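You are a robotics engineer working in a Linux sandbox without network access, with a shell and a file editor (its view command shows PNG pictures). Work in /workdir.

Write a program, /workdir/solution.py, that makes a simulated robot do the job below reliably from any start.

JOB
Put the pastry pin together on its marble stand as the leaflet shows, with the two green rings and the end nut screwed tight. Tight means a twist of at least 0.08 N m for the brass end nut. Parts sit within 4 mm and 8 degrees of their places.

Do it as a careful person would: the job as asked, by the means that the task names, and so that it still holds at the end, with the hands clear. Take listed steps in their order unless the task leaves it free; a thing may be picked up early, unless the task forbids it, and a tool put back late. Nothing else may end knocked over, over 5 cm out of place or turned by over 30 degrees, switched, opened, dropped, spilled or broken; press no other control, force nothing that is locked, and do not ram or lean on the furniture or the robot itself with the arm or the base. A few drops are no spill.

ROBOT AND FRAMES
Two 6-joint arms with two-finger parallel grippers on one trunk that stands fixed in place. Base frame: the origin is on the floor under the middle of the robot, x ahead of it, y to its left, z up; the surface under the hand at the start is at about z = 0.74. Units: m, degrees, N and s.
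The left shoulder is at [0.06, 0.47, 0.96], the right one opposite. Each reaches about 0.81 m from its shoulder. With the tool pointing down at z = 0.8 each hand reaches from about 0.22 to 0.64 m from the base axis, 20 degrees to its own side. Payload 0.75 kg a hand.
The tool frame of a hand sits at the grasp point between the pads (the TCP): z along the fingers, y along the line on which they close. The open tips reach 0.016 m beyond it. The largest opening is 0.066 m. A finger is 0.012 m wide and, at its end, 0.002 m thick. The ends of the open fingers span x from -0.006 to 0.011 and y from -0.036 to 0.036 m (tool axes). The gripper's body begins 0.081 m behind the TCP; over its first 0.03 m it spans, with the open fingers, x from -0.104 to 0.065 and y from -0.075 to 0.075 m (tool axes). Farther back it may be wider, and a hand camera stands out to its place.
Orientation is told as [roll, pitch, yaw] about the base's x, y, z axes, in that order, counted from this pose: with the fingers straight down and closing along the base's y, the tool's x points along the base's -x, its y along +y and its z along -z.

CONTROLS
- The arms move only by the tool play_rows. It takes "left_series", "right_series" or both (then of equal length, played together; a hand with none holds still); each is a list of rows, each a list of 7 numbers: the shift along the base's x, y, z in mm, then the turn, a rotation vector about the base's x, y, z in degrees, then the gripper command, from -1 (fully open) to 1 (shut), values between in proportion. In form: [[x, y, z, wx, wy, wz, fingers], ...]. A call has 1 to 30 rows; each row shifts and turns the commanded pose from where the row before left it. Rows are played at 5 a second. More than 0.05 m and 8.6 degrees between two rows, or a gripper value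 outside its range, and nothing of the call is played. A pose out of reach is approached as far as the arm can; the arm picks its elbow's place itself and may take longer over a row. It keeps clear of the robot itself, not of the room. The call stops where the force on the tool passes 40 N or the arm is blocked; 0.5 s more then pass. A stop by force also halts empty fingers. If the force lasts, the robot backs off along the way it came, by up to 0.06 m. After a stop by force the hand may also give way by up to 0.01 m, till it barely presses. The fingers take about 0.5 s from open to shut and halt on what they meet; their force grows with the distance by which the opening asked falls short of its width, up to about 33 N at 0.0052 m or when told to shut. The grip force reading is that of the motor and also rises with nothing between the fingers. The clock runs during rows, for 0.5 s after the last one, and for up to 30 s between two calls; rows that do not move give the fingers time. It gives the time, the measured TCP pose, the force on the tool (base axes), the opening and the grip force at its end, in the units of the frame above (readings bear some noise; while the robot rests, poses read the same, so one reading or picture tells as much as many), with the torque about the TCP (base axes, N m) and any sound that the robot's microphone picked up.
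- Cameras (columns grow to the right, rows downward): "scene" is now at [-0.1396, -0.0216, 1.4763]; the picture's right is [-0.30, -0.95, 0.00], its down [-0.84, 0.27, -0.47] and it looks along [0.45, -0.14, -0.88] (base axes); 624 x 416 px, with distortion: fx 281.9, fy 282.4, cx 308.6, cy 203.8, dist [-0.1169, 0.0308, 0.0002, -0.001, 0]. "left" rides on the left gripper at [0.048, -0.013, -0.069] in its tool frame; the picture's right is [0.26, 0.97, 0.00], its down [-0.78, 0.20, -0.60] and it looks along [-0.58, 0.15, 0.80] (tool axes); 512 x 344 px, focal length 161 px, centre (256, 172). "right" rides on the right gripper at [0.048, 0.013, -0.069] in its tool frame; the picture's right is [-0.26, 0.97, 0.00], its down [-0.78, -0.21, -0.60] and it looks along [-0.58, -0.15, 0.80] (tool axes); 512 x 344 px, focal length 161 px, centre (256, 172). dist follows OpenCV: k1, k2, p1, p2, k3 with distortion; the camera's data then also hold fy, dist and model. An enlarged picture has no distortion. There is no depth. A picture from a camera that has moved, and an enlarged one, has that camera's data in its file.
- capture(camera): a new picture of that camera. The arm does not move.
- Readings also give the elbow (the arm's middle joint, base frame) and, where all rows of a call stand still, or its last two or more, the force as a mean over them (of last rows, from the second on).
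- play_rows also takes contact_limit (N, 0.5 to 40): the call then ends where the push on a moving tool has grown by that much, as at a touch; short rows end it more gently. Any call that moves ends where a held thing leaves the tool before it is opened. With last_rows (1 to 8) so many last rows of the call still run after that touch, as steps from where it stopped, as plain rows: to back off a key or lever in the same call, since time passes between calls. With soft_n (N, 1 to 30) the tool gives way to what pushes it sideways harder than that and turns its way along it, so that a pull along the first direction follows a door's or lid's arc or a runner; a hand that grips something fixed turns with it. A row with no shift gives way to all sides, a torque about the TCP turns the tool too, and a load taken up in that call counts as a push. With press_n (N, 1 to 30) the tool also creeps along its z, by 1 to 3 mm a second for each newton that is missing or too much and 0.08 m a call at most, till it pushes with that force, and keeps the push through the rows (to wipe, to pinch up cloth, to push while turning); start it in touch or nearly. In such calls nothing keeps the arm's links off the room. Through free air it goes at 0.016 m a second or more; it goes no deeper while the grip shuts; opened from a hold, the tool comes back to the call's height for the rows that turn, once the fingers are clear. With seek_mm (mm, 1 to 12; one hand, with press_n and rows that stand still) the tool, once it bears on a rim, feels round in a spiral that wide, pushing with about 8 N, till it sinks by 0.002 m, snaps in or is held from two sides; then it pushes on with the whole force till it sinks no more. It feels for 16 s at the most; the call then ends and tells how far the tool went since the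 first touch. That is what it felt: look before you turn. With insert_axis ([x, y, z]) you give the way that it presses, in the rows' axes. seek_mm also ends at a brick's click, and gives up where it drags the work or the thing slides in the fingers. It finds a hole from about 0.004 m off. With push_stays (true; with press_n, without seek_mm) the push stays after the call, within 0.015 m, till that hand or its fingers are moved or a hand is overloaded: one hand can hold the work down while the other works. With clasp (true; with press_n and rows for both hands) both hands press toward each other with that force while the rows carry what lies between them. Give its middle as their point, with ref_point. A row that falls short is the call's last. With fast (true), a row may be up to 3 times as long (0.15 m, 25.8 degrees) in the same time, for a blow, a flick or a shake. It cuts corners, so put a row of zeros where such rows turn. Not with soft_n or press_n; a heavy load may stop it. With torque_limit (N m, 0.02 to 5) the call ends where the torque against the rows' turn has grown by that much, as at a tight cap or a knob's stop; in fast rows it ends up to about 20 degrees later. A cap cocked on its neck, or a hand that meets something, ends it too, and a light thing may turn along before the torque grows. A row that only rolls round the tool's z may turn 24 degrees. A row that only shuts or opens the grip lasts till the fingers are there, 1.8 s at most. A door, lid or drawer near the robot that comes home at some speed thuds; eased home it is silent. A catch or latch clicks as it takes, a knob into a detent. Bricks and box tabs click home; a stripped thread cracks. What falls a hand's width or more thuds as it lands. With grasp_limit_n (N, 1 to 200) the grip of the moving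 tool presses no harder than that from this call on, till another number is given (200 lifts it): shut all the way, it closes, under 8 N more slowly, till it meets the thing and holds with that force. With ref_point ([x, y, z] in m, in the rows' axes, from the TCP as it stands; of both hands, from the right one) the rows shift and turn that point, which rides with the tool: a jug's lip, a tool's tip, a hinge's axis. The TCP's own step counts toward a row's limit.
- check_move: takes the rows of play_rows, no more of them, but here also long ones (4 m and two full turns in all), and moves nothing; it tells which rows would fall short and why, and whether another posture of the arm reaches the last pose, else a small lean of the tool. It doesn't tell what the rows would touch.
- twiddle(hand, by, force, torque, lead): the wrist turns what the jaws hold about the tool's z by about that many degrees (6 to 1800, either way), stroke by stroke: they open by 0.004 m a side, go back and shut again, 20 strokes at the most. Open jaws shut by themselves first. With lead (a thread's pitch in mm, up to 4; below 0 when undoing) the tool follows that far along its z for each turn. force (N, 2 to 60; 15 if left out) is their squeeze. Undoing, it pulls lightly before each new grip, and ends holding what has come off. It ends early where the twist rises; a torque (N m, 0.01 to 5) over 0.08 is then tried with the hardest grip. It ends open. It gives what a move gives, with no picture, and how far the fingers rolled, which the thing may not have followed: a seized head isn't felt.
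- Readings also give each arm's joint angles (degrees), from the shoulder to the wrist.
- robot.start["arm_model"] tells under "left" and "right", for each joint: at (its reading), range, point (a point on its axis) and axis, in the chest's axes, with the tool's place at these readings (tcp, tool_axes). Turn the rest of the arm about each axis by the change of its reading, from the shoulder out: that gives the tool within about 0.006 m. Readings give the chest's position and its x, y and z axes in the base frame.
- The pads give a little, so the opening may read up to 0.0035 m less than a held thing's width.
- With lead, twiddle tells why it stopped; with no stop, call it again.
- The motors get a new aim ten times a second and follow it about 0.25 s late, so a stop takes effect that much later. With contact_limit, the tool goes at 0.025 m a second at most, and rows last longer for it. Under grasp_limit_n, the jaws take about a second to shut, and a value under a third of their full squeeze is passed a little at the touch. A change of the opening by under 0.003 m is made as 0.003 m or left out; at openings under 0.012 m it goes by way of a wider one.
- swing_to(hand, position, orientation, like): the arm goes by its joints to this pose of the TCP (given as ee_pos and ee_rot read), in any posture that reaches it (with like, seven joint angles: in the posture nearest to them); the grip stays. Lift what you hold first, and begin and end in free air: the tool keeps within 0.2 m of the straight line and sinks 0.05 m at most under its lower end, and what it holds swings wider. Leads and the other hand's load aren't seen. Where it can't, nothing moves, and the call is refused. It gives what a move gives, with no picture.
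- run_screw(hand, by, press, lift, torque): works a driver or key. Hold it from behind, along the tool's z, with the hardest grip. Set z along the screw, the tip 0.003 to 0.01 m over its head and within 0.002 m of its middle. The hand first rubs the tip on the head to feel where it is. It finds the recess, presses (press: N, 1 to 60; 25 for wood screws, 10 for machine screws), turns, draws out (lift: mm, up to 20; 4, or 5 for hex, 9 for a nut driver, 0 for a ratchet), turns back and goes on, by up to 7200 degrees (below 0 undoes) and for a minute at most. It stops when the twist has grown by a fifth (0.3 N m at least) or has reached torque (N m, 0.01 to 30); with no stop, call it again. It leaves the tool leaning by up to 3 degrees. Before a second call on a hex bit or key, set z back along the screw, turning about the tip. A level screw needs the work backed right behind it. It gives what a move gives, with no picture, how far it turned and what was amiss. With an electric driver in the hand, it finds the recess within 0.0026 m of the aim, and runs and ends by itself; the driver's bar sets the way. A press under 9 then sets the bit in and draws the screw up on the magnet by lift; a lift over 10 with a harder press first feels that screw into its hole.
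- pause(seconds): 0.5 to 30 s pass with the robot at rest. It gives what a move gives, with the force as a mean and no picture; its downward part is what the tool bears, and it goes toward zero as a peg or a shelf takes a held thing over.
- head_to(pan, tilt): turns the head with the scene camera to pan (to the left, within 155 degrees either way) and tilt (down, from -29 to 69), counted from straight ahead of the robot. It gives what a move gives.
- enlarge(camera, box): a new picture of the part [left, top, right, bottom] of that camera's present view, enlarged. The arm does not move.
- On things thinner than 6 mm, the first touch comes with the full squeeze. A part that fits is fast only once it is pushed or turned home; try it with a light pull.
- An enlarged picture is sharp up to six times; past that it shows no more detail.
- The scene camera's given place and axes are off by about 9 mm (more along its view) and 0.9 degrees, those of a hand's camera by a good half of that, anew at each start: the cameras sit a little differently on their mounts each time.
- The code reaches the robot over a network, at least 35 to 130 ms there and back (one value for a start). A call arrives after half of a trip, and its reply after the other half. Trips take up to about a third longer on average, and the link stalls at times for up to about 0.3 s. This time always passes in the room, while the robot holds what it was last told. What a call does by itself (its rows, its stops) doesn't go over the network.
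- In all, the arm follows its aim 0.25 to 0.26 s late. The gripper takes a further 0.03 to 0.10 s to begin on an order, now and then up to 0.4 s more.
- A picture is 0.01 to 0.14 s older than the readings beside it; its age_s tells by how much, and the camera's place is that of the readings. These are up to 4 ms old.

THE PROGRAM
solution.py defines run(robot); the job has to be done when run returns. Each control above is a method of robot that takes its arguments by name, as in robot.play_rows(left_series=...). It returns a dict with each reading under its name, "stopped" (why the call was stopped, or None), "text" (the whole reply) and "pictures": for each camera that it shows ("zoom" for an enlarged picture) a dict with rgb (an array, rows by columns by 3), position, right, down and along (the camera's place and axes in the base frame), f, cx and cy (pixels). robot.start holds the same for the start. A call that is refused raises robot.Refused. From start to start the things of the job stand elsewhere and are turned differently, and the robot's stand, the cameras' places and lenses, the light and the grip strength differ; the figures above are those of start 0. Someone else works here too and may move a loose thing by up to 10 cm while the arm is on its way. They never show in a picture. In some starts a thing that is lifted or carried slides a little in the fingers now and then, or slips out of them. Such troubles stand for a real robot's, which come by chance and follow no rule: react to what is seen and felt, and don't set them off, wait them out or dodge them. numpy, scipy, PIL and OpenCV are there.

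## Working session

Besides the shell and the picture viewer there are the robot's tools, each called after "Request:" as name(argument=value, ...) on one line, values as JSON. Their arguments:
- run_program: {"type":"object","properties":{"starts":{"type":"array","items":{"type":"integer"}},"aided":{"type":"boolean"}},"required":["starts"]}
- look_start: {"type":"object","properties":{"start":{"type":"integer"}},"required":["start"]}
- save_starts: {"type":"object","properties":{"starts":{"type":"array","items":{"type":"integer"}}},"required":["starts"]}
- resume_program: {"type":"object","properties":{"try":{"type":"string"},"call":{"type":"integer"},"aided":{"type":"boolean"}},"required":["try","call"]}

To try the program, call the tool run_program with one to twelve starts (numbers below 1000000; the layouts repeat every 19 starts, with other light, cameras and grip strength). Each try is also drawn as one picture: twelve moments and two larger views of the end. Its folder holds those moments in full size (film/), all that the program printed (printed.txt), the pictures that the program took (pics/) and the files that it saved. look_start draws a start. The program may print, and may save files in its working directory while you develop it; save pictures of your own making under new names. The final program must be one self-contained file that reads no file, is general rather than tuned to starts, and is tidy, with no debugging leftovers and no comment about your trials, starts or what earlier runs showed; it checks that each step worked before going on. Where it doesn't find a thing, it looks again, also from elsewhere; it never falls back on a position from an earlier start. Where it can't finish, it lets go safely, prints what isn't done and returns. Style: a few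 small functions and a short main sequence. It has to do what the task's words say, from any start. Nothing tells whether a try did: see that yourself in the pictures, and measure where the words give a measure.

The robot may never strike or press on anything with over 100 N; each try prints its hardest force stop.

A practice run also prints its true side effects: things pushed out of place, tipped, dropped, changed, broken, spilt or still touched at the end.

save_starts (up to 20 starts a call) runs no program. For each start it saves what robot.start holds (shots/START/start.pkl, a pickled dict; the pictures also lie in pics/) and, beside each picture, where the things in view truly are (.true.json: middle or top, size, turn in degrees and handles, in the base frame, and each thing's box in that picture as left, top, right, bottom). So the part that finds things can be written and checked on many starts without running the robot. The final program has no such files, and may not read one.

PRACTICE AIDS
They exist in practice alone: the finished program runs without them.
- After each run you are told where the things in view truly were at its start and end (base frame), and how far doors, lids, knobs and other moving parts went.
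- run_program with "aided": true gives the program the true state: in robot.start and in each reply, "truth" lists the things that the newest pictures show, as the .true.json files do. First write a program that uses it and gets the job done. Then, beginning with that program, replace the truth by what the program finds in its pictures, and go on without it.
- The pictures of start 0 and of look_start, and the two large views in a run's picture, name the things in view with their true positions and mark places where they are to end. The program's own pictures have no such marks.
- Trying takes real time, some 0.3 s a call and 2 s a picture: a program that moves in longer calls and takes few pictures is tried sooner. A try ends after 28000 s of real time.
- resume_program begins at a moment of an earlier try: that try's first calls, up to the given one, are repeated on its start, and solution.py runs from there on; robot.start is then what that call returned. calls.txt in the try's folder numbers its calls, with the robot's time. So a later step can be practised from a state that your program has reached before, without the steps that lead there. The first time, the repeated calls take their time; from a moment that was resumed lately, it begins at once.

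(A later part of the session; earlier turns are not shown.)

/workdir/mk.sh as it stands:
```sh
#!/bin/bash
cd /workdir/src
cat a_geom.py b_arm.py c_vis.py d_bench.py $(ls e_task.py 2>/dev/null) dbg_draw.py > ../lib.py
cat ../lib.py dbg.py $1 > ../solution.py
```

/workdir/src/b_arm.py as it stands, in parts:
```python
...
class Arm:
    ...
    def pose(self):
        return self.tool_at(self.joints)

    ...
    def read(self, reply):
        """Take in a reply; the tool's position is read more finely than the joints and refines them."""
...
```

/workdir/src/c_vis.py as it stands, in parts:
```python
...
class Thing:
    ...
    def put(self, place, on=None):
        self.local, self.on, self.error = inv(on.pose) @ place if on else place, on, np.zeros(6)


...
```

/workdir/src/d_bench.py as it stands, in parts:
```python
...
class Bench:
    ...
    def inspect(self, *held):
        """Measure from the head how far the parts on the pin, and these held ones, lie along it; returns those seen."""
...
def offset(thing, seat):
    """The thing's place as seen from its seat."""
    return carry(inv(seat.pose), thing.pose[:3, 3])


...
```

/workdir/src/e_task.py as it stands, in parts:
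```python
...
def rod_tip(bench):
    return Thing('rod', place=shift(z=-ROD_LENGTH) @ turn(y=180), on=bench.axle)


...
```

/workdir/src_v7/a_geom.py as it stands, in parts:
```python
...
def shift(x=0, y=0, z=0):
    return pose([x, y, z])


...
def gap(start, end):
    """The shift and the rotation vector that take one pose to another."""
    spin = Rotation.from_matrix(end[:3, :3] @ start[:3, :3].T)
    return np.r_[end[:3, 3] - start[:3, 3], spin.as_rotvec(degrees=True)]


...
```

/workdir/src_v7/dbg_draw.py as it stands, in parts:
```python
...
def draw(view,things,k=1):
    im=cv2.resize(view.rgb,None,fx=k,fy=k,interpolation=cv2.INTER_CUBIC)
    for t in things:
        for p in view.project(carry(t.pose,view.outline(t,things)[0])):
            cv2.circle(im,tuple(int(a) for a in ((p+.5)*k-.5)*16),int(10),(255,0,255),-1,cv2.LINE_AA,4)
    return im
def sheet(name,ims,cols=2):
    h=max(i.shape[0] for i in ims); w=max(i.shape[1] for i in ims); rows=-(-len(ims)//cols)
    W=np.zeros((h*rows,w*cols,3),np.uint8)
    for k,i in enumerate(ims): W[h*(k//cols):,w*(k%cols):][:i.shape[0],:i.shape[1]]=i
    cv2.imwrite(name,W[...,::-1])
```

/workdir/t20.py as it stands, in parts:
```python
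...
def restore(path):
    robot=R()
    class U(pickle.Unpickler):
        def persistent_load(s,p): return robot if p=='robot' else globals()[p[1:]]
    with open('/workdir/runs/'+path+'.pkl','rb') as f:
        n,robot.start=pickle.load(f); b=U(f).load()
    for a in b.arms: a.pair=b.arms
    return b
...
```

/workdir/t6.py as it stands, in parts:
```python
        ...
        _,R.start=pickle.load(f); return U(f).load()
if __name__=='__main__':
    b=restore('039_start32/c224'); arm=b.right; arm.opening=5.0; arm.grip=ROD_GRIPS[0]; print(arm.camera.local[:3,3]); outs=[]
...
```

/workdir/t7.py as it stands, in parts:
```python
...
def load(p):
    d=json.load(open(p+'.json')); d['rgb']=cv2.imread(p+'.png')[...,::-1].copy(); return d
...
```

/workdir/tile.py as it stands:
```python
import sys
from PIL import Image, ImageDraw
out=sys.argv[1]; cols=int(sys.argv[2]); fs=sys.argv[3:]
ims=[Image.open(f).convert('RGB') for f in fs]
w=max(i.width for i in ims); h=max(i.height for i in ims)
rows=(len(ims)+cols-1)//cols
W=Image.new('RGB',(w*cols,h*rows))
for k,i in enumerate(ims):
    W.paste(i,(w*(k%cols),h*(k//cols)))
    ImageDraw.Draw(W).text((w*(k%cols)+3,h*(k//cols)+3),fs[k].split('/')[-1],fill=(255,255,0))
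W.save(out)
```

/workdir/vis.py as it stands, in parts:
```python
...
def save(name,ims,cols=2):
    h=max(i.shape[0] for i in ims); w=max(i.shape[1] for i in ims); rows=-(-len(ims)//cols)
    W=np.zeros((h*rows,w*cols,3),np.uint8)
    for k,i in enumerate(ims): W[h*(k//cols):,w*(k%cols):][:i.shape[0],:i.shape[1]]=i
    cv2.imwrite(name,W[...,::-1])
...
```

View /workdir/v/b.png

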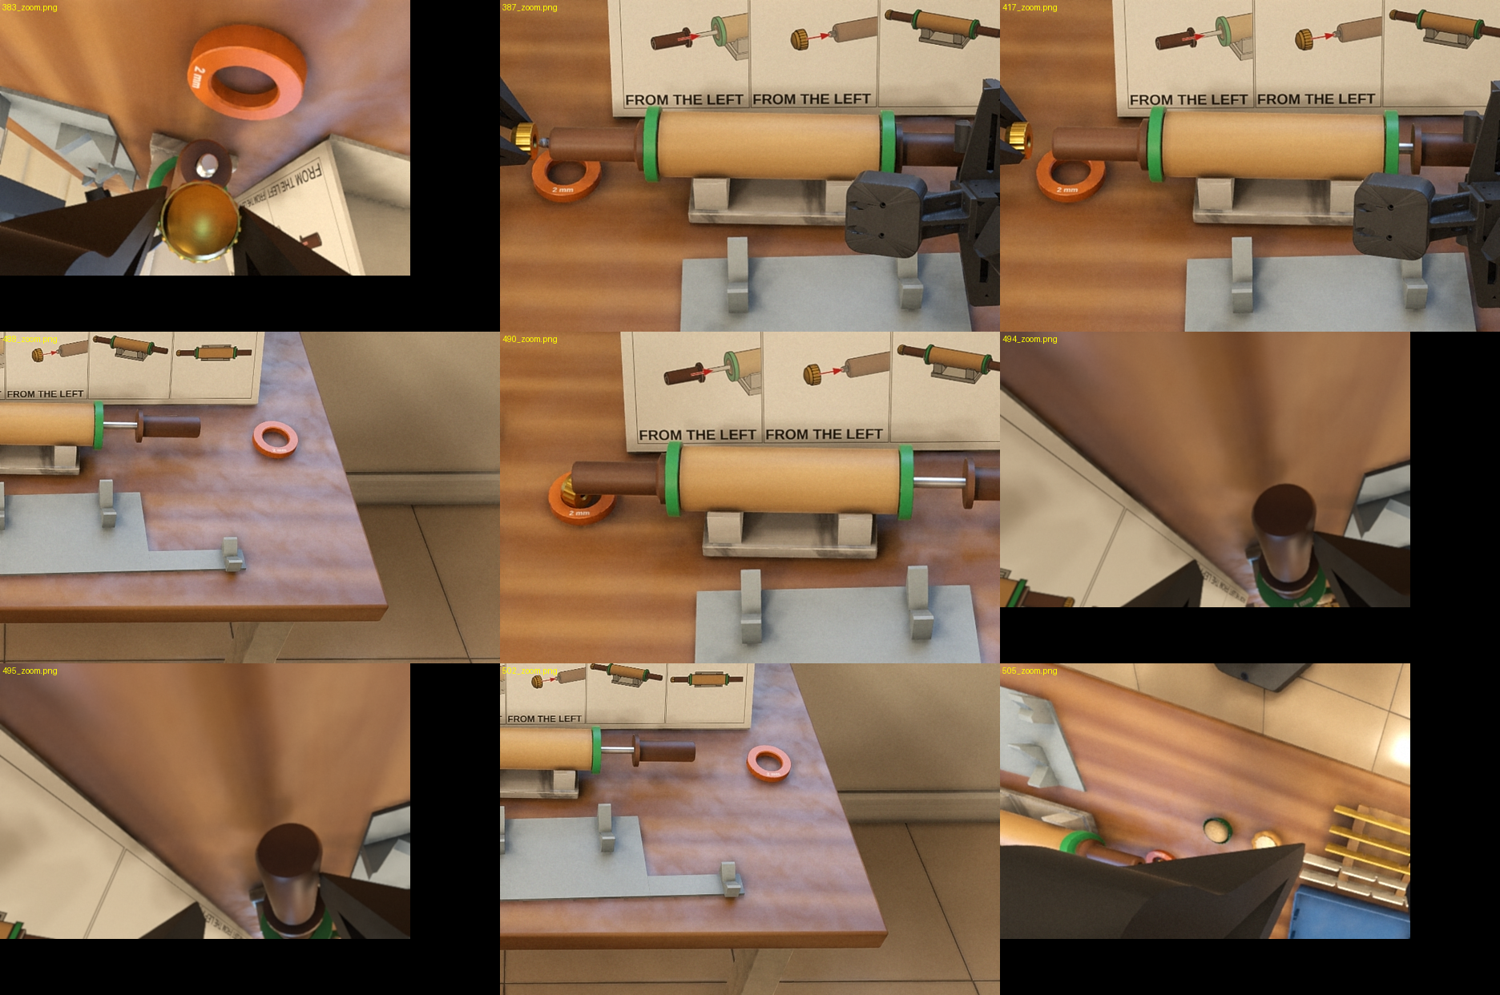

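```bash
cd /workdir && ./mk.sh x_0.py && cat sm.sh lg.sh
```

```text
#!/bin/bash
# sm.sh RUNNUMBER : short summary of every try of a batch
for d in /workdir/runs/$1_start*; do echo "== $(basename $d)"; 
sed 's/  */ /g; s/\[ /[/g; s/-0\. /0 /g; s/-0\.\]/0]/g; s/\. / /g; s/\.\]/]/g' $d/log.txt > /tmp/l.txt
grep -E "STEP|TROUBLE|SOUND|REFUS" /tmp/l.txt | sed 's/ real.*//; s/STEP //; s/ < run.*//; s/ the / /g' | tr '\n' ';' | cut -c1-${W:-1500}; echo
grep TRUE /tmp/l.txt | tail -1 | cut -c1-220;  tail -n 1 $d/printed.txt; done
#!/bin/bash
# lg.sh RUN 'grep pattern' [firstPic nPics]
d=$(ls -d /workdir/runs/$1* | head -1)
sed 's/  */ /g; s/\[ /[/g; s/-0\. /0 /g; s/-0\.\]/0]/g; s/\. / /g; s/\.\]/]/g' $d/log.txt | grep -E "${2:-.}" | cut -c1-${W:-260}
tail -n 12 $d/printed.txt
[ -n "$3" ] && python3 /workdir/tile.py /workdir/v/b.png 4 $(ls $d/f[0-9]*.jpg | tail -n +$3 | head -n ${4:-8})
true
```

Request:
run_program(starts=[1004,1002,1009,1010,1011], aided=true)

```text
start 1004: the program ran to its end; ended at 1090 s after 520 calls; force stops 0; side effects: none; picture: runs/057_start1004/film.png
truly, at the start (base frame, m): marble pin stand middle [0.51, 0.004, 0.762], turned -92.0 degrees; pin barrel middle [0.422, -0.028, 0.781], turned -179.0 degrees; green gauge ring middle [0.526, -0.207, 0.744], turned -86.0 degrees; green gauge ring middle [0.359, -0.321, 0.744], turned -109.0 degrees; handled axle middle [0.355, -0.079, 0.766], turned 87.0 degrees; loose pin handle middle [0.449, 0.202, 0.775], turned -141.0 degrees; brass end nut middle [0.389, 0.168, 0.749], turned -24.0 degrees; orange gauge ring middle [0.525, -0.295, 0.744], turned -90.0 degrees; pastry pin leaflet middle [0.679, -0.075, 0.873], turned -90.0 degrees; notched rest middle [0.393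, -0.079, 0.754], turned -89.0 degrees; tamarind ball middle [0.44, 0.267, 0.755], turned -97.0 degrees; orange gauge ring middle [0.525, 0.165, 0.744], turned -90.0 degrees; coconut tart middle [0.44, 0.343, 0.751], turned -97.0 degrees; coconut tart middle [0.525, 0.267, 0.751], turned -90.0 degrees
truly, at the end (base frame, m): marble pin stand middle [0.51, 0.003, 0.762], turned -93.0 degrees; pin barrel middle [0.51, 0.004, 0.79], turned -3.0 degrees; green gauge ring middle [0.506, -0.081, 0.789], turned 177.0 degrees; green gauge ring middle [0.515, 0.088, 0.789], turned -3.0 degrees; handled axle middle [0.511, 0.008, 0.789], turned -3.0 degrees; loose pin handle middle [0.517, 0.129, 0.788], turned 177.0 degrees; brass end nut middle [0.519, 0.173, 0.789], turned 177.0 degrees; short divider middle [0.352, 0.525, 0.759], turned -90.0 degrees; short divider middle [0.381, 0.525, 0.759], turned -90.0 degrees; short divider middle [0.41, 0.525, 0.759], turned -90.0 degrees; long divider middle [0.439, 0.525, 0.759], turned -90.0 degrees; divider rack middle [0.41, 0.525, 0.747], turned -90.0 degrees; long divider middle [0.468, 0.525, 0.759], turned -90.0 degrees; coconut tart middle [0.44, 0.343, 0.751], turned -97.0 degrees; tamarind ball middle [0.44, 0.267, 0.755], turned -97.0 degrees; coconut drop middle [0.525, 0.343, 0.754], turned -90.0 degrees
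The pin is together; the nut took a twist of 0.17 N m.

start 1002: the program ran to its end; ended at 1174 s after 582 calls; force stops 0; side effects: none; picture: runs/057_start1002/film.png
truly, at the start (base frame, m): marble pin stand middle [0.466, 0.027, 0.762], turned -84.0 degrees; pin barrel middle [0.362, 0.078, 0.781], turned -177.0 degrees; green gauge ring middle [0.409, -0.093, 0.744], turned -85.0 degrees; green gauge ring middle [0.35, -0.197, 0.744], turned 74.0 degrees; handled axle middle [0.296, 0.026, 0.766], turned 88.0 degrees; loose pin handle middle [0.305, 0.294, 0.775], turned -99.0 degrees; brass end nut middle [0.427, 0.156, 0.749], turned 10.0 degrees; orange gauge ring middle [0.475, -0.195, 0.744], turned -90.0 degrees; orange gauge ring middle [0.475, 0.265, 0.744], turned -90.0 degrees; notched rest middle [0.334, 0.027, 0.754], turned -88.0 degrees; tamarind ball middle [0.39, 0.367, 0.755], turned -97.0 degrees; coconut tart middle [0.475, 0.367, 0.751], turned -90.0 degrees; coconut tart middle [0.39, 0.443, 0.751], turned -97.0 degrees; pink coconut square middle [0.56, 0.367, 0.754], turned -83.0 degrees; coconut drop middle [0.475, 0.443, 0.754], turned -90.0 degrees; pastry pin leaflet middle [0.665, 0.051, 0.873], turned -81.0 degrees
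truly, at the end (base frame, m): marble pin stand middle [0.466, 0.027, 0.762], turned -84.0 degrees; pin barrel middle [0.466, 0.026, 0.79], turned 6.0 degrees; green gauge ring middle [0.475, -0.058, 0.789], turned 6.0 degrees; green gauge ring middle [0.458, 0.11, 0.789], turned 6.0 degrees; handled axle middle [0.466, 0.031, 0.789], turned -174.0 degrees; loose pin handle middle [0.453, 0.152, 0.788], turned 6.0 degrees; brass end nut middle [0.449, 0.195, 0.789], turned 6.0 degrees; coconut tart middle [0.39, 0.443, 0.751], turned -97.0 degrees; tamarind ball middle [0.39, 0.367, 0.755], turned -97.0 degrees; short divider middle [0.302, 0.625, 0.759], turned -90.0 degrees; short divider middle [0.331, 0.625, 0.759], turned -90.0 degrees; short divider middle [0.36, 0.625, 0.759], turned -90.0 degrees; coconut drop middle [0.475, 0.443, 0.754], turned -90.0 degrees; long divider middle [0.389, 0.625, 0.759], turned -90.0 degrees; divider rack middle [0.36, 0.625, 0.747], turned -90.0 degrees; long divider middle [0.418, 0.625, 0.759], turned -90.0 degrees
While trying to fit the loose handle: the loose handle is not where it was.
While trying to screw the nut tight: the left arm was stopped: stopped in row 8 (left hand): the held thing left the tool; the commanded pose is now the measured one.
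The pin is together; the nut took a twist of 0.26 N m.

start 1009: the program ran to its end; ended at 1142 s after 567 calls; force stops 0; side effects: none; picture: runs/057_start1009/film.png
truly, at the start (base frame, m): marble pin stand middle [0.457, -0.104, 0.762], turned -94.0 degrees; pin barrel middle [0.375, -0.084, 0.781], turned 179.0 degrees; green gauge ring middle [0.46, -0.235, 0.744], turned 11.0 degrees; green gauge ring middle [0.309, -0.351, 0.744], turned 93.0 degrees; handled axle middle [0.305, -0.132, 0.766], turned 84.0 degrees; loose pin handle middle [0.385, 0.137, 0.775], turned 126.0 degrees; brass end nut middle [0.467, 0.003, 0.749], turned -133.0 degrees; orange gauge ring middle [0.475, 0.115, 0.744], turned -90.0 degrees; tamarind ball middle [0.39, 0.217, 0.755], turned -97.0 degrees; notched rest middle [0.343, -0.133, 0.754], turned -92.0 degrees; coconut tart middle [0.475, 0.217, 0.751], turned -90.0 degrees; coconut tart middle [0.39, 0.293, 0.751], turned -97.0 degrees; orange gauge ring middle [0.475, -0.345, 0.744], turned -90.0 degrees; pink coconut square middle [0.56, 0.217, 0.754], turned -83.0 degrees; pastry pin leaflet middle [0.623, -0.112, 0.873], turned -90.0 degrees; coconut drop middle [0.475, 0.293, 0.754], turned -90.0 degrees
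truly, at the end (base frame, m): marble pin stand middle [0.458, -0.105, 0.762], turned -95.0 degrees; pin barrel middle [0.457, -0.106, 0.79], turned -5.0 degrees; green gauge ring middle [0.45, -0.19, 0.789], turned 175.0 degrees; green gauge ring middle [0.464, -0.021, 0.789], turned -5.0 degrees; handled axle middle [0.458, -0.101, 0.789], turned -5.0 degrees; loose pin handle middle [0.468, 0.019, 0.788], turned -5.0 degrees; brass end nut middle [0.472, 0.063, 0.789], turned 175.0 degrees; short divider middle [0.302, 0.475, 0.759], turned -90.0 degrees; short divider middle [0.331, 0.475, 0.759], turned -90.0 degrees; short divider middle [0.36, 0.475, 0.759], turned -90.0 degrees; long divider middle [0.389, 0.475, 0.759], turned -90.0 degrees; divider rack middle [0.36, 0.475, 0.747], turned -90.0 degrees; long divider middle [0.418, 0.475, 0.759], turned -90.0 degrees; coconut tart middle [0.39, 0.293, 0.751], turned -97.0 degrees; pink coconut square middle [0.39, 0.657, 0.754], turned -97.0 degrees; orange gauge ring middle [0.475, -0.345, 0.744], turned -90.0 degrees
While trying to lay the barrel on the stand: the right hand does not see the stand.
While trying to lay the barrel on the stand: the right hand does not see the stand.
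The pin is together; the nut took a twist of 0.15 N m.

start 1010: the program ran to its end; ended at 1456 s after 759 calls; force stops 0; side effects: none; picture: runs/057_start1010/film.png
truly, at the start (base frame, m): marble pin stand middle [0.518, -0.02, 0.762], turned -82.0 degrees; pin barrel middle [0.412, -0.05, 0.781], turned -174.0 degrees; green gauge ring middle [0.495, -0.184, 0.744], turned -103.0 degrees; green gauge ring middle [0.413, -0.327, 0.744], turned -175.0 degrees; handled axle middle [0.35, -0.107, 0.766], turned 92.0 degrees; loose pin handle middle [0.411, 0.181, 0.775], turned 99.0 degrees; brass end nut middle [0.394, 0.128, 0.749], turned -16.0 degrees; notched rest middle [0.387, -0.103, 0.754], turned -84.0 degrees; orange gauge ring middle [0.525, -0.295, 0.744], turned -90.0 degrees; tamarind ball middle [0.44, 0.267, 0.755], turned -97.0 degrees; orange gauge ring middle [0.525, 0.165, 0.744], turned -90.0 degrees; coconut tart middle [0.525, 0.267, 0.751], turned -90.0 degrees; coconut tart middle [0.44, 0.343, 0.751], turned -97.0 degrees; pastry pin leaflet middle [0.72, -0.055, 0.873], turned -101.0 degrees; coconut drop middle [0.525, 0.343, 0.754], turned -90.0 degrees; pink coconut square middle [0.61, 0.267, 0.754], turned -83.0 degrees
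truly, at the end (base frame, m): marble pin stand middle [0.568, 0.042, 0.762], turned -76.0 degrees; pin barrel middle [0.568, 0.042, 0.79], turned -140.0 degrees; green gauge ring middle [0.588, -0.04, 0.789], turned -166.0 degrees; green gauge ring middle [0.548, 0.124, 0.789], turned 14.0 degrees; handled axle middle [0.566, 0.046, 0.789], turned 14.0 degrees; loose pin handle middle [0.538, 0.164, 0.788], turned -166.0 degrees; brass end nut middle [0.527, 0.207, 0.789], turned -166.0 degrees; short divider middle [0.352, 0.525, 0.759], turned -90.0 degrees; short divider middle [0.381, 0.525, 0.759], turned -90.0 degrees; short divider middle [0.41, 0.525, 0.759], turned -90.0 degrees; long divider middle [0.439, 0.525, 0.759], turned -90.0 degrees; divider rack middle [0.41, 0.525, 0.747], turned -90.0 degrees; long divider middle [0.468, 0.525, 0.759], turned -90.0 degrees; coconut tart middle [0.44, 0.343, 0.751], turned -97.0 degrees; tamarind ball middle [0.44, 0.267, 0.755], turned -97.0 degrees; coconut drop middle [0.525, 0.343, 0.754], turned -90.0 degrees
While trying to calibrate the right arm: the right hand does not see the stand and the barrel.
While trying to fit the right ring: the right hand cannot reach the pin.
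While trying to fit the axle: the right arm cannot reach along its way.
While trying to screw the nut tight: the right arm cannot reach along its way.
While trying to screw the nut tight: the right arm cannot reach along its way.
The pin is together; the nut took a twist of 0.16 N m.

start 1011: the program ran to its end; ended at 1076 s after 510 calls; force stops 0; side effects: none; picture: runs/057_start1011/film.png
truly, at the start (base frame, m): marble pin stand middle [0.528, -0.12, 0.762], turned -90.0 degrees; pin barrel middle [0.445, -0.04, 0.781], turned -179.0 degrees; green gauge ring middle [0.519, -0.259, 0.744], turned -95.0 degrees; green gauge ring middle [0.423, -0.333, 0.744], turned 150.0 degrees; handled axle middle [0.378, -0.092, 0.766], turned 87.0 degrees; loose pin handle middle [0.361, 0.119, 0.775], turned -73.0 degrees; brass end nut middle [0.384, 0.19, 0.749], turned 117.0 degrees; orange gauge ring middle [0.525, -0.345, 0.744], turned -90.0 degrees; notched rest middle [0.416, -0.091, 0.754], turned -89.0 degrees; tamarind ball middle [0.44, 0.217, 0.755], turned -97.0 degrees; orange gauge ring middle [0.525, 0.115, 0.744], turned -90.0 degrees; coconut tart middle [0.44, 0.293, 0.751], turned -97.0 degrees; coconut tart middle [0.525, 0.217, 0.751], turned -90.0 degrees; pastry pin leaflet middle [0.684, -0.068, 0.873], turned -91.0 degrees
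truly, at the end (base frame, m): marble pin stand middle [0.528, -0.12, 0.762], turned -89.0 degrees; pin barrel middle [0.528, -0.12, 0.79], turned 1.0 degrees; green gauge ring middle [0.529, -0.205, 0.789], turned 1.0 degrees; green gauge ring middle [0.527, -0.036, 0.789], turned 1.0 degrees; handled axle middle [0.528, -0.116, 0.789], turned 1.0 degrees; loose pin handle middle [0.527, 0.005, 0.788], turned -179.0 degrees; brass end nut middle [0.526, 0.049, 0.789], turned -179.0 degrees; short divider middle [0.352, 0.475, 0.759], turned -90.0 degrees; short divider middle [0.381, 0.475, 0.759], turned -90.0 degrees; short divider middle [0.41, 0.475, 0.759], turned -90.0 degrees; long divider middle [0.439, 0.475, 0.759], turned -90.0 degrees; divider rack middle [0.41, 0.475, 0.747], turned -90.0 degrees; long divider middle [0.468, 0.475, 0.759], turned -90.0 degrees; coconut tart middle [0.44, 0.293, 0.751], turned -97.0 degrees; pink coconut square middle [0.44, 0.657, 0.754], turned -97.0 degrees; orange gauge ring middle [0.525, -0.345, 0.744], turned -90.0 degrees
The pin is together; the nut took a twist of 0.28 N m.
```

```bash
cd /workdir && for s in 1004 1010; do echo == $s; W=200 ./lg.sh 057_start$s '.' | awk '/STEP screw/{f=1} f' | grep -E "SEATED|ADVANCE|scene|ERR|DRAG|TROUBLE|STEP" | head -42; done
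```

```text
== 1004
[309] STEP screw the nut tight real 574s
[341] f073 scene 0.85 scene[-1.3 -0.2 0.7 0.1 0 -0.1]
[341] f073 scene 0.76 barrel[-0.4 -0.4 0.8 0.3 -0.2 0 ]
[341] f073 scene 0.54 axle[0.7 -0.9 2.4 0.1 -0.3 0 ]
[341] f073 scene 0.72 handle[0 0.1 -0.7 -0.1 0.1 0 ]
[341] f073 scene 0.8 n ring[-0.4 0.4 0.5 -0.1 0.1 0 ]
[341] f073 scene 0.91 n ring[-0.2 0.1 0.1 -0.1 0.1 0 ]
[341] f073 scene 0.67 nd nut[-0.2 0.3 -0.4 0.1 -0.1 0.1]
[341] ERR end nut [-0.2 0.8 -1.3] tilt 93 90.2
[341] SEATED end nut [1.1 3.1 0.7]
[342] ADVANCE end nut [1.1 3.1 0.7] -3.5 moved [-0.3 -4.2 0.4]
[368] ADVANCE end nut [1.8 4.2 -6.1] 7 moved [0.3 8.4 -0.3]
[369] f074 scene 0.84 scene[-1 -0.2 0.4 0 0 0 ]
[369] f074 scene 0.81 barrel[0.1 0 5.7 0 0 0 ]
[369] f074 scene 0.68 axle[0 -0.1 -0.8 -0.1 -0.2 0 ]
[369] f074 scene 0.76 handle[0 0.2 4.1 -0.3 -0.2 0 ]
[369] f074 scene 0.78 n ring[-0.1 0.1 0.1 0.1 0.1 0 ]
[369] f074 scene 0.95 n ring[-0.1 0.1 0 -0.2 -0.1 0 ]
[369] f074 scene 0.69 nd nut[-0.4 0 0.5 -0.1 -0.1 -0.1]
[369] ERR end nut [0.1 0 -0.2] tilt 90 90.8
[372] DRAG left [-1.1 -16.4 -0.2] [0 -15.6 -0.7]
[406] DRAG left [0.4 2.1 0.5] [0.7 2.4 0.4]
[420] DRAG left [-0.4 2.2 -0.9] [0.4 2.4 -0.3]
[430] DRAG left [-0.4 1.7 -1.3] [-0.6 0.9 -1.4]
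[440] DRAG left [0.1 2.1 -0.5] [0.6 2.4 -0.2]
[459] DRAG left [-0.8 2 -0.8] [-0.6 1.7 -0.6]
[470] DRAG left [0.1 1.9 -0.6] [0 1.1 -0.4]
[483] f075 scene 0.86 scene[-0.6 -0.3 0.4 -0.1 -0.1 0.1]
[483] f075 scene 0.8 barrel[-0.3 -0.9 -3.8 0.4 -0.4 0 ]
[483] f075 scene 0.75 axle[-0.1 0 0.3 0.1 0.1 0 ]
[483] f075 scene 0.77 handle[0.2 -0.1 -2.7 0 0.3 0 ]
[483] f075 scene 0.76 nd nut[-0.4 0.5 1.7 0 0 0 ]
[483] f075 scene 0.72 n ring[-0.9 0.9 0.7 0.1 0.1 0 ]
[483] f075 scene 0.82 n ring[0 -0.1 -0.1 0 0.1 0 ]
[483] SEATED end nut [-0.4 0.5 1.7]
[497] f076 scene 0.87 stand[-0.9 -0.3 0 0 0 -0.3]
[498] f077 scene 0.88 scene[-0.2 -0.4 -0.6 0 0 0 ]
[498] f077 scene 0.82 barrel[-0.1 -0.3 0 0.2 -0.1 0 ]
[498] f077 scene 0.77 axle[-0.3 0.2 -1.1 0.1 0 0 ]
[498] f077 scene 0.76 handle[0.3 0 0.2 -0.1 0.4 0 ]
[498] f077 scene 0.83 nd nut[1.1 -0.9 0.1 0 0.1 0 ]
[498] f077 scene 0.7 n ring[-0.2 0.2 0 0.1 0 0 ]
== 1010
[392] STEP screw the nut tight real 811s
[406] TROUBLE the right arm cannot reach along its way @ line < line < __init__ < fit_nut < run < run
[415] f084 scene 0.83 stand[-0.1 -1 0 0 0 0.2]
[415] f084 scene 0.89 nd nut[-0.1 -1.1 0 0 0 0 ]
[416] f085 scene 0.84 scene[-0.4 0.6 -0.2 -0.1 0 0 ]
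[416] f085 scene 0.82 barrel[0.7 0.6 0 0.2 -0.2 0 ]
[416] f085 scene 0.79 axle[-0.4 -0.3 0.2 -0.2 0.2 0 ]
[416] f085 scene 0.71 handle[0 -0.3 -0.2 0.3 0 0 ]
[416] f085 scene 0.78 n ring[-0.1 -0.1 -0.2 0.1 0 0 ]
[416] f085 scene 0.91 n ring[0.1 -0.1 0.1 -0.1 0 0 ]
[417] STEP screw the nut tight real 844s
[429] TROUBLE the right arm cannot reach along its way @ line < line < __init__ < fit_nut < run < run
[438] f088 scene 0.8 stand[-0.5 1.6 0 0 0 0.2]
[438] f088 scene 0.9 nd nut[-0.1 2 0 0 0 0 ]
[439] f089 scene 0.82 scene[0 0.7 -0.8 -0.1 0 0.1]
[439] f089 scene 0.85 barrel[0.4 0.3 0.1 0 -0.2 0 ]
[439] f089 scene 0.78 axle[-0.4 -0.4 0.3 -0.2 0.2 0 ]
[439] f089 scene 0.68 handle[0 -0.2 0 0 -0.2 0 ]
[439] f089 scene 0.86 n ring[-0.3 0.1 -0.1 0 0 0 ]
[439] f089 scene 0.93 n ring[0 -0.1 0.1 0 0.1 0 ]
[440] STEP screw the nut tight real 877s
[471] f096 scene 0.78 scene[0.1 0.4 -0.8 -0.2 0 0.1]
[471] f096 scene 0.78 barrel[-0.4 -0.7 0.1 0 -0.2 0 ]
[471] f096 scene 0.77 axle[-0.5 -0.2 3.8 0.4 0 0 ]
[471] f096 scene 0.73 handle[0.4 -0.4 -0.1 0.1 0.1 0 ]
[471] f096 scene 0.98 n ring[0 -0.1 0.2 0 0.1 0 ]
[471] f096 scene 0.94 n ring[0 -0.1 0.1 0.1 0.1 0 ]
[471] f096 scene 0.85 nd nut[-0.8 0 1.1 0.1 0.1 0.1]
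[471] ERR end nut [0.5 -0.1 0.5] tilt 88 89.6
[471] SEATED end nut [1.1 2.1 -1.2]
[472] ADVANCE end nut [1.1 2.1 -1.2] -3.5 moved [1.1 -2.2 1 ]
[530] ADVANCE end nut [0.6 3.6 -3.9] 7 moved [-2.5 7.4 -0.3]
[531] f097 scene 0.77 scene[0 0.5 -0.4 -0.1 0 0 ]
[531] f097 scene 0.8 barrel[0.1 0.2 7.4 0.3 -0.1 0 ]
[531] f097 scene 0.82 axle[0.1 -0.2 2.6 -0.2 -0.3 0 ]
[531] f097 scene 0.82 handle[-0.5 0.6 3.1 -0.2 -0.2 0 ]
[531] f097 scene 0.98 n ring[0 0 -0.1 0 0.2 0 ]
[531] f097 scene 0.93 n ring[-0.1 0 -0.3 -0.3 0.4 0 ]
[531] f097 scene 0.86 nd nut[0.3 -0.2 -0.2 -0.1 0 -0.1]
[531] ERR end nut [-2.3 -0.2 0.2] tilt 90 89.6
[534] DRAG left [3.1 -13.6 -0.3] [3.6 -12.8 -0.9]
[743] f098 scene 0.75 scene[-0.1 0.4 -0.6 -0.1 0 0 ]
```

```bash
cd /workdir && ./sm.sh 057 | cut -c1-1400; cat runs/056_start1004/pics/417_zoom.json
```

```text
== 057_start1002
[13] calibrate left arm;[32] calibrate right arm;[51] move end nut aside;[74] lay barrel on stand;[100] fit left ring;[160] fit right ring;[202] fit axle;[270] fit loose handle;[284] TROUBLE loose handle is not where it was @ grasp < pick < fetch < fit_handle;[299] fit loose handle;[352] screw nut tight;[374] TROUBLE left arm was stopped: stopped in row 8 (left hand): held thing left tool; commanded pose is now measured one @ play < follow < line < line < pick < fetch;[393] screw nut tight;[582] None;

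[582] TRUE [0.466, 0.027, 0.762] 96.0 | barrel [0 0 -1] t90 | green [0 -1 -85] t90 | green [-1 -1 83] t90 | axle [0 -1 4] t90 | loose [0 -2 126] t90 | brass [-1 -1 169] t90
The pin is together; the nut took a twist of 0.26 N m.
== 057_start1004
[13] calibrate left arm;[30] calibrate right arm;[47] move loose handle aside;[68] lay barrel on stand;[99] fit left ring;[159] fit right ring;[202] fit axle;[262] fit loose handle;[309] screw nut tight;[499] centre barrel;[520] None;

[520] TRUE [0.51, 0.003, 0.762] 87.0 | barrel [0 0 1] t90 | green [0 -1 -84] t90 | green [-1 -1 85] t90 | axle [-1 -1 5] t90 | loose [0 -2 126] t90 | brass [0 -1 170] t90
The pin is together; the nut took a twist of 0.17 N m.
== 057_start1009
[13] calibrate left arm;[33] calibrate right arm;[50] move loose handle aside;[71] move end nut aside;[93] lay barrel on stand;[105] TROUBLE right hand does not see stand @ see_pin < lay_barrel;[120] lay barrel on stand;[131] TROUBLE right hand does not see stand @ see_pin < lay_barrel;[145] lay barrel on stand;[181] fit left ring;[247] fit right ring;[289] fit axle;[355] fit loose handle;[404] screw nut tight;[567] None;

[567] TRUE [0.458, -0.105, 0.762] 85.0 | barrel [1 0 -1] t90 | green [1 -1 -85] t90 | green [1 -1 84] t90 | axle [0 -1 4] t90 | loose [1 -2 124] t90 | brass [1 -1 169] t90
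The pin is together; the nut took a twist of 0.15 N m.
== 057_start1010
[13] calibrate left arm;[31] calibrate right arm;[36] TROUBLE right hand does not see stand and barrel @ calibrate_joints;[44] calibrate right arm;[61] lay barrel on stand;[94] fit left ring;[153] fit right ring;[162] TROUBLE right hand cannot reach pin @ at < at < fit_ring;[178] fit right ring;[223] fit axle;[257] TROUBLE right arm cannot reach along its way @ line < line < insert_axle < fit_axle;[277] fit axle;[342] fit loose handle;[392] screw nut tight;[406] TROUBLE right arm cannot reach along its way @ line < line < __init__ < fit_nut;[417] screw nut tight;[429] TROUBLE right arm cannot reach along its way @ line < line < __init__ < fit_nut;[440] screw nut tight;[759] None;

[759] TRUE [0.568, 0.042, 0.762] 104.0 | barrel [0 0 0] t90 | green [0 -1 -84] t90 | green [0 -1 84] t90 | axle [1 -1 4] t90 | loose [0 -2 126] t90 | brass [0 -1 170] t90
The pin is together; the nut took a twist of 0.16 N m.
== 057_start1011
[13] calibrate left arm;[31] calibrate right arm;[48] lay barrel on stand;[75] fit left ring;[129] fit right ring;[169] fit axle;[236] fit loose handle;[280] screw nut tight;[510] None;

[510] TRUE [0.528, -0.12, 0.762] 91.0 | barrel [0 0 0] t90 | green [0 -1 -85] t90 | green [0 -1 84] t90 | axle [0 -1 4] t90 | loose [-1 -2 125] t90 | brass [-1 -1 169] t90
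The pin is together; the nut took a twist of 0.28 N m.
{"position": [-0.1175, -0.0001, 1.4986], "right": [-0.0008, -1.0, 0.0], "down": [-0.7185, 0.0006, -0.6955], "along": [0.6955, -0.0006, -0.7185], "f": 1605.4, "cx": 356.8, "cy": 136.6, "age_s": 0.023}
```

```bash
cd /workdir && cat t20.py | head -40; cat src/dbg_draw.py; ls runs/057_start1004/*.pkl
```

```text
import pickle,sys
exec(open('lib.py').read())
class R: pass
def restore(path):
    robot=R()
    class U(pickle.Unpickler):
        def persistent_load(s,p): return robot if p=='robot' else globals()[p[1:]]
    with open('/workdir/runs/'+path+'.pkl','rb') as f:
        n,robot.start=pickle.load(f); b=U(f).load()
    for a in b.arms: a.pair=b.arms
    return b
np.set_printoptions(precision=1,suppress=True,linewidth=200)

np.set_printoptions(precision=2,suppress=True,linewidth=220)
def draw(view,things,k=1):
    im=cv2.resize(view.rgb,None,fx=k,fy=k,interpolation=cv2.INTER_CUBIC)
    for t in things:
        for p in view.project(carry(t.pose,view.outline(t,things)[0])):
            cv2.circle(im,tuple(int(a) for a in ((p+.5)*k-.5)*16),int(10),(255,0,255),-1,cv2.LINE_AA,4)
    return im
def sheet(name,ims,cols=2):
    h=max(i.shape[0] for i in ims); w=max(i.shape[1] for i in ims); rows=-(-len(ims)//cols)
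    W=np.zeros((h*rows,w*cols,3),np.uint8)
    for k,i in enumerate(ims): W[h*(k//cols):,w*(k%cols):][:i.shape[0],:i.shape[1]]=i
    cv2.imwrite(name,W[...,::-1])
runs/057_start1004/c13.pkl
runs/057_start1004/c159.pkl
runs/057_start1004/c202.pkl
runs/057_start1004/c262.pkl
runs/057_start1004/c30.pkl
runs/057_start1004/c309.pkl
runs/057_start1004/c47.pkl
runs/057_start1004/c499.pkl
runs/057_start1004/c520.pkl
runs/057_start1004/c68.pkl
runs/057_start1004/c99.pkl
```

```bash
cd /workdir && for s in 1002 1009 1010 1011; do echo == $s; grep -n "head_to" runs/056_start$s/calls.txt | tr '\n' ';'; echo; ls runs/056_start$s/pics | grep scene.png | tr '\n' ' '; echo; done
```

```text
== 1002
1:1 1.3 s head_to;53:53 138.8 s head_to;71:71 166.8 s head_to;316:316 601.6 s head_to;
000_scene.png 002_scene.png 070_scene.png 091_scene.png 358_scene.png 
== 1009
1:1 1.3 s head_to;203:203 404.3 s head_to;272:272 524.9 s head_to;297:297 578.2 s head_to;
000_scene.png 002_scene.png 237_scene.png 310_scene.png 336_scene.png 
== 1010
1:1 1.2 s head_to;99:99 217.9 s head_to;291:291 571.0 s head_to;
000_scene.png 002_scene.png 123_scene.png 332_scene.png 
== 1011
1:1 1.2 s head_to;268:268 513.0 s head_to;536:536 1108.2 s head_to;
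000_scene.png 002_scene.png 307_scene.png 589_scene.png 
```

```bash
cd /workdir && last(){ ls runs/056_start$1/pics | grep zoom.png | awk -F_ -v n=$2 '$1+0<n' | tail -n $3 | sed "s#^#runs/056_start$1/pics/#"; }; python3 tile.py v/b.png 3 $(last 1002 358 3) $(last 1010 332 3) $(last 1011 307 3) $(last 1009 237 3) ; python3 - <<'E'
from PIL import Image
im=Image.open('v/b.png'); print(im.size); im.thumbnail((1500,1500)); im.save('v/b.png')
E
```

```text
(1872, 1656)
```

View /workdir/v/b.png

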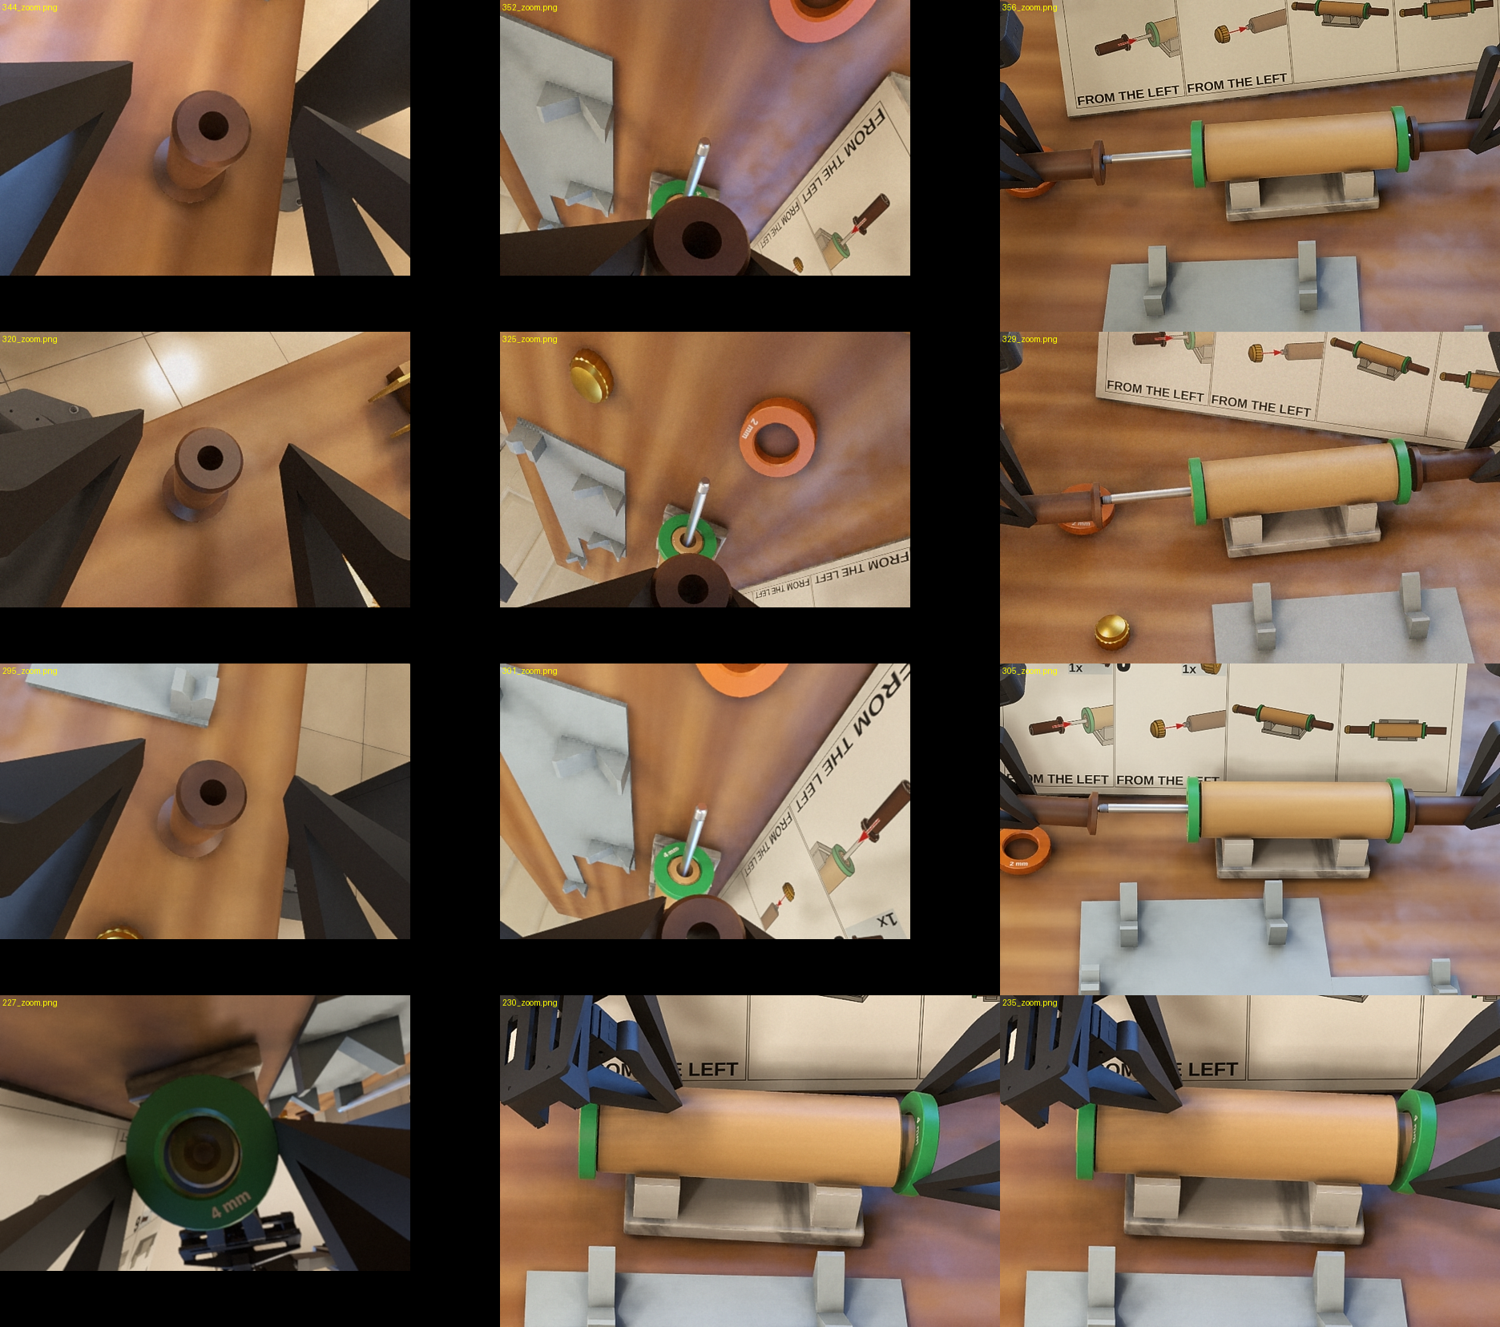

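```bash
cd /workdir && cat > t21.py <<'E'
import json
exec(open('t20.py').read())
def pic(path):
    d=json.load(open(path+'.json')); d['rgb']=cv2.imread(path+'.png')[...,::-1].copy(); return d
_fit=fit
def fit(view,things,free,guess=None,**k):
    global VIEW; VIEW=view
    before={o:o.pose for o in free}; q,c=_fit(view,things,free,guess,**k)
    print('  ',round(float(q),2),*[f'{o.name} {gap(before[o],o.pose).round(1)}' for o in free]); return q,c
if __name__=='__main__':
  ims=[]
  for z in (174,177,171):
    b=restore('057_start1004/c309')
    for name,nz in (('387',173),('417',z)):
        p=pic(f'runs/056_start1004/pics/{name}_zoom')
        b.robot.enlarge=lambda **k:{'pictures':{'zoom':p}}
        b.nut.put(b.cradle.pose@shift(z=nz),b.left)
        seen=b.inspect(b.nut); print(name,[(t.name,offset(t,b.cradle).round(1).tolist()) for t in seen],'nut-tip',offset(b.nut,rod_tip(b)))
        if z==174: ims.append(draw(VIEW,seen,2))
  sheet('v/a.png',ims,1)
E
python3 t21.py
```

```text
   0.75 scene [-1.2 -0.1  0.7  0.3 -0.  -0.3]
   0.74 barrel [ 0.1  2.1  0.2 -0.   0.  -0.1]
   0.55 axle [ 0.3  0.2 -0.  -0.4  0.  -0.1]
   0.78 loose handle [-0.5  1.1 -0.4 -0.1  0.   0.3]
   0.68 green ring [-0.1  0.1 -0.  -0.   0.  -0. ]
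   0.9 green ring [ 0.2 -0.1  0.2  0.1 -0.  -0.1]
   0.67 end nut [-0.1  5.8  0.1 -0.1  0.  -0.1]
387 [('barrel', [0.8, 0.5, 4.9]), ('axle', [0.7, 0.3, -85.2]), ('loose handle', [1.4, -0.6, 95.8]), ('green ring', [-0.4, 1.1, -79.5]), ('green ring', [-0.6, -0.6, 90.6]), ('end nut', [0.3, 0.1, 178.8])] nut-tip [2.6 4.4 4. ]
   0.77 scene [-1.5 -0.1  0.9  0.2 -0.  -0.3]
   0.75 barrel [ 0.3  0.1 -0.3 -0.2  0.  -0. ]
   0.4 axle [ 0.6 12.4 -0.6  0.1 -0.  -0.1]
   0.77 loose handle [ 0.3  1.2  0.3 -0.1  0.   0.2]
   0.54 green ring [-0.7  0.2 -0.7 -0.1  0.   0.1]
   0.86 green ring [-0.  -0.1  0.   0.1 -0.  -0.1]
   0.69 end nut [ 0.1 12.4  0.4 -0.3  0.  -0.2]
417 [('barrel', [0.5, 0.1, 5.1]), ('loose handle', [0.8, -0.8, 97.1]), ('green ring', [0.0, 0.3, -79.2]), ('green ring', [-1.0, -1.2, 90.7]), ('end nut', [0.3, 0.4, 186.4])] nut-tip [ 3.1  5.7 11.4]
   0.75 scene [-1.2 -0.1  0.7  0.3 -0.  -0.3]
   0.74 barrel [ 0.1  2.1  0.2 -0.   0.  -0.1]
   0.55 axle [ 0.3  0.2 -0.  -0.4  0.  -0.1]
   0.78 loose handle [-0.5  1.1 -0.4 -0.1  0.   0.3]
   0.68 green ring [-0.1  0.1 -0.  -0.   0.  -0. ]
   0.9 green ring [ 0.2 -0.1  0.2  0.1 -0.  -0.1]
   0.67 end nut [-0.1  5.8  0.1 -0.1  0.  -0.1]
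387 [('barrel', [0.8, 0.5, 4.9]), ('axle', [0.7, 0.3, -85.2]), ('loose handle', [1.4, -0.6, 95.8]), ('green ring', [-0.4, 1.1, -79.5]), ('green ring', [-0.6, -0.6, 90.6]), ('end nut', [0.3, 0.1, 178.8])] nut-tip [2.6 4.4 4. ]
   0.77 scene [-1.5 -0.1  0.9  0.2 -0.  -0.3]
   0.75 barrel [ 0.3  0.1 -0.3 -0.2  0.  -0. ]
   0.4 axle [ 0.6 12.4 -0.6  0.1 -0.  -0.1]
   0.77 loose handle [ 0.3  1.2  0.3 -0.1  0.   0.2]
   0.54 green ring [-0.7  0.2 -0.7 -0.1  0.   0.1]
   0.86 green ring [-0.  -0.1  0.   0.1 -0.  -0.1]
   0.69 end nut [ 0.1  9.4  0.3 -0.2  0.  -0.2]
417 [('barrel', [0.5, 0.1, 5.1]), ('loose handle', [0.8, -0.8, 97.1]), ('green ring', [0.0, 0.3, -79.2]), ('green ring', [-1.0, -1.2, 90.7]), ('end nut', [0.3, 0.3, 186.4])] nut-tip [ 3.   5.6 11.4]
   0.75 scene [-1.2 -0.1  0.7  0.3 -0.  -0.3]
   0.74 barrel [ 0.1  2.1  0.2 -0.   0.  -0.1]
   0.55 axle [ 0.3  0.2 -0.  -0.4  0.  -0.1]
   0.78 loose handle [-0.5  1.1 -0.4 -0.1  0.   0.3]
   0.68 green ring [-0.1  0.1 -0.  -0.   0.  -0. ]
   0.9 green ring [ 0.2 -0.1  0.2  0.1 -0.  -0.1]
   0.67 end nut [-0.1  5.8  0.1 -0.1  0.  -0.1]
387 [('barrel', [0.8, 0.5, 4.9]), ('axle', [0.7, 0.3, -85.2]), ('loose handle', [1.4, -0.6, 95.8]), ('green ring', [-0.4, 1.1, -79.5]), ('green ring', [-0.6, -0.6, 90.6]), ('end nut', [0.3, 0.1, 178.8])] nut-tip [2.6 4.4 4. ]
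   0.77 scene [-1.5 -0.1  0.9  0.2 -0.  -0.3]
   0.75 barrel [ 0.3  0.1 -0.3 -0.2  0.  -0. ]
   0.42 axle [-0.2  0.4 -0.3 -0.1  0.   0.1]
   0.77 loose handle [ 0.3  1.2  0.3 -0.1  0.   0.2]
   0.54 green ring [-0.7  0.2 -0.7 -0.1  0.   0.1]
   0.86 green ring [-0.  -0.1  0.   0.1 -0.  -0.1]
   0.44 end nut [ 0.4 13.   0.5  0.1 -0.   0. ]
417 [('barrel', [0.5, 0.1, 5.1]), ('loose handle', [0.8, -0.8, 97.1]), ('green ring', [0.0, 0.3, -79.2]), ('green ring', [-1.0, -1.2, 90.7])] nut-tip [ 2.5  5.  -4. ]
```

```bash
cd /workdir && for r in 044 045 046 047 048 049 051 054 055 057; do n=$(ls -d runs/${r}_* 2>/dev/null | wc -l); echo "== $r ($n)"; cat runs/${r}_*/log.txt 2>/dev/null | grep TROUBLE | sed 's/^\[[0-9]*\] TROUBLE //; s/ < run.*//' | cut -c1-110 | grep -v "not where\|dropped on\|not found" | sort | uniq -c | sort -rn | head -8; done
```

```text
== 044 (1)
== 045 (4)
      9 the left camera does not show the fingers @ calibrate_camera < get_ready
      3 the right arm was stopped: out of reach @ play < follow < swing < turn < cturn < fit_nut
      3 the right arm was stopped: out of reach @ play < follow < swing < __init__ < fit_nut
      1 the right arm was stopped: out of reach @ play < follow < swing < turn < cturn < start_nut
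      1 the left hand does not see the stand @ see_pin < line_up < fit_handle
      1 the left arm was stopped: stopped in row 10 (left hand): the held thing left the tool; the commanded pose is n
== 046 (0)
== 047 (0)
== 048 (6)
     10 the left hand cannot see the stand @ calibrate_joints < get_ready
      1 the green ring is not seen in line with its seat @ distance_left < distance_left < fit_ring
      1 the green ring is not seen in line with its seat @ distance_left < distance_left < check_seated < fit_ring
== 049 (8)
      1 the thread has not taken @ start_nut < fit_nut
      1 the right hand has not got the axle @ shut < turn < cturn < fit_nut
      1 the right hand cannot follow the turn @ swing < turn < cturn < start_nut < fit_nut
      1 the loose handle is not seen in line with its seat @ check_seated < check_seated < fit_handle
      1 the green ring has not gone onto its seat @ check_seated < check_seated < fit_ring
== 051 (8)
     10 the right hand cannot reach the axle @ at < at < grasp < pick < fetch < insert_axle
      8 the right hand does not see the stand @ see_pin < lay_barrel
      6 the left hand cannot reach the loose handle @ at < at < grasp < pick < fetch < fit_handle
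      2 the thread has not taken @ start_nut < fit_nut
      2 the right hand cannot follow the turn @ swing < turn < cturn < start_nut < fit_nut
      2 held on purpose @ follow < travel < line_up < insert_axle < fit_axle
      2 held on purpose @ follow < travel < line_up < fit_ring
      2 held on purpose @ follow < travel < line_up < fit_handle
== 054 (12)
      3 the green ring has not gone onto its seat @ check_seated < check_seated < fit_ring
      1 the loose handle has not gone onto its seat @ check_seated < check_seated < fit_handle
      1 the left arm was stopped: stopped in row 6 (left hand): the force on the tool passed its limit at 40 N (the re
      1 the left arm was stopped: stopped in row 5 (left hand): the held thing left the tool; the commanded pose is no
      1 the left arm was stopped: stopped in row 5 (left hand): the force on the tool passed its limit at 40 N (the re
== 055 (10)
== 057 (5)
      2 the right hand does not see the stand @ see_pin < lay_barrel
      2 the right arm cannot reach along its way @ line < line < __init__ < fit_nut
      1 the right hand does not see the stand and the barrel @ calibrate_joints
      1 the right hand cannot reach the pin @ at < at < fit_ring
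      1 the right arm cannot reach along its way @ line < line < insert_axle < fit_axle
      1 the left arm was stopped: stopped in row 8 (left hand): the held thing left the tool; the commanded pose is no
```

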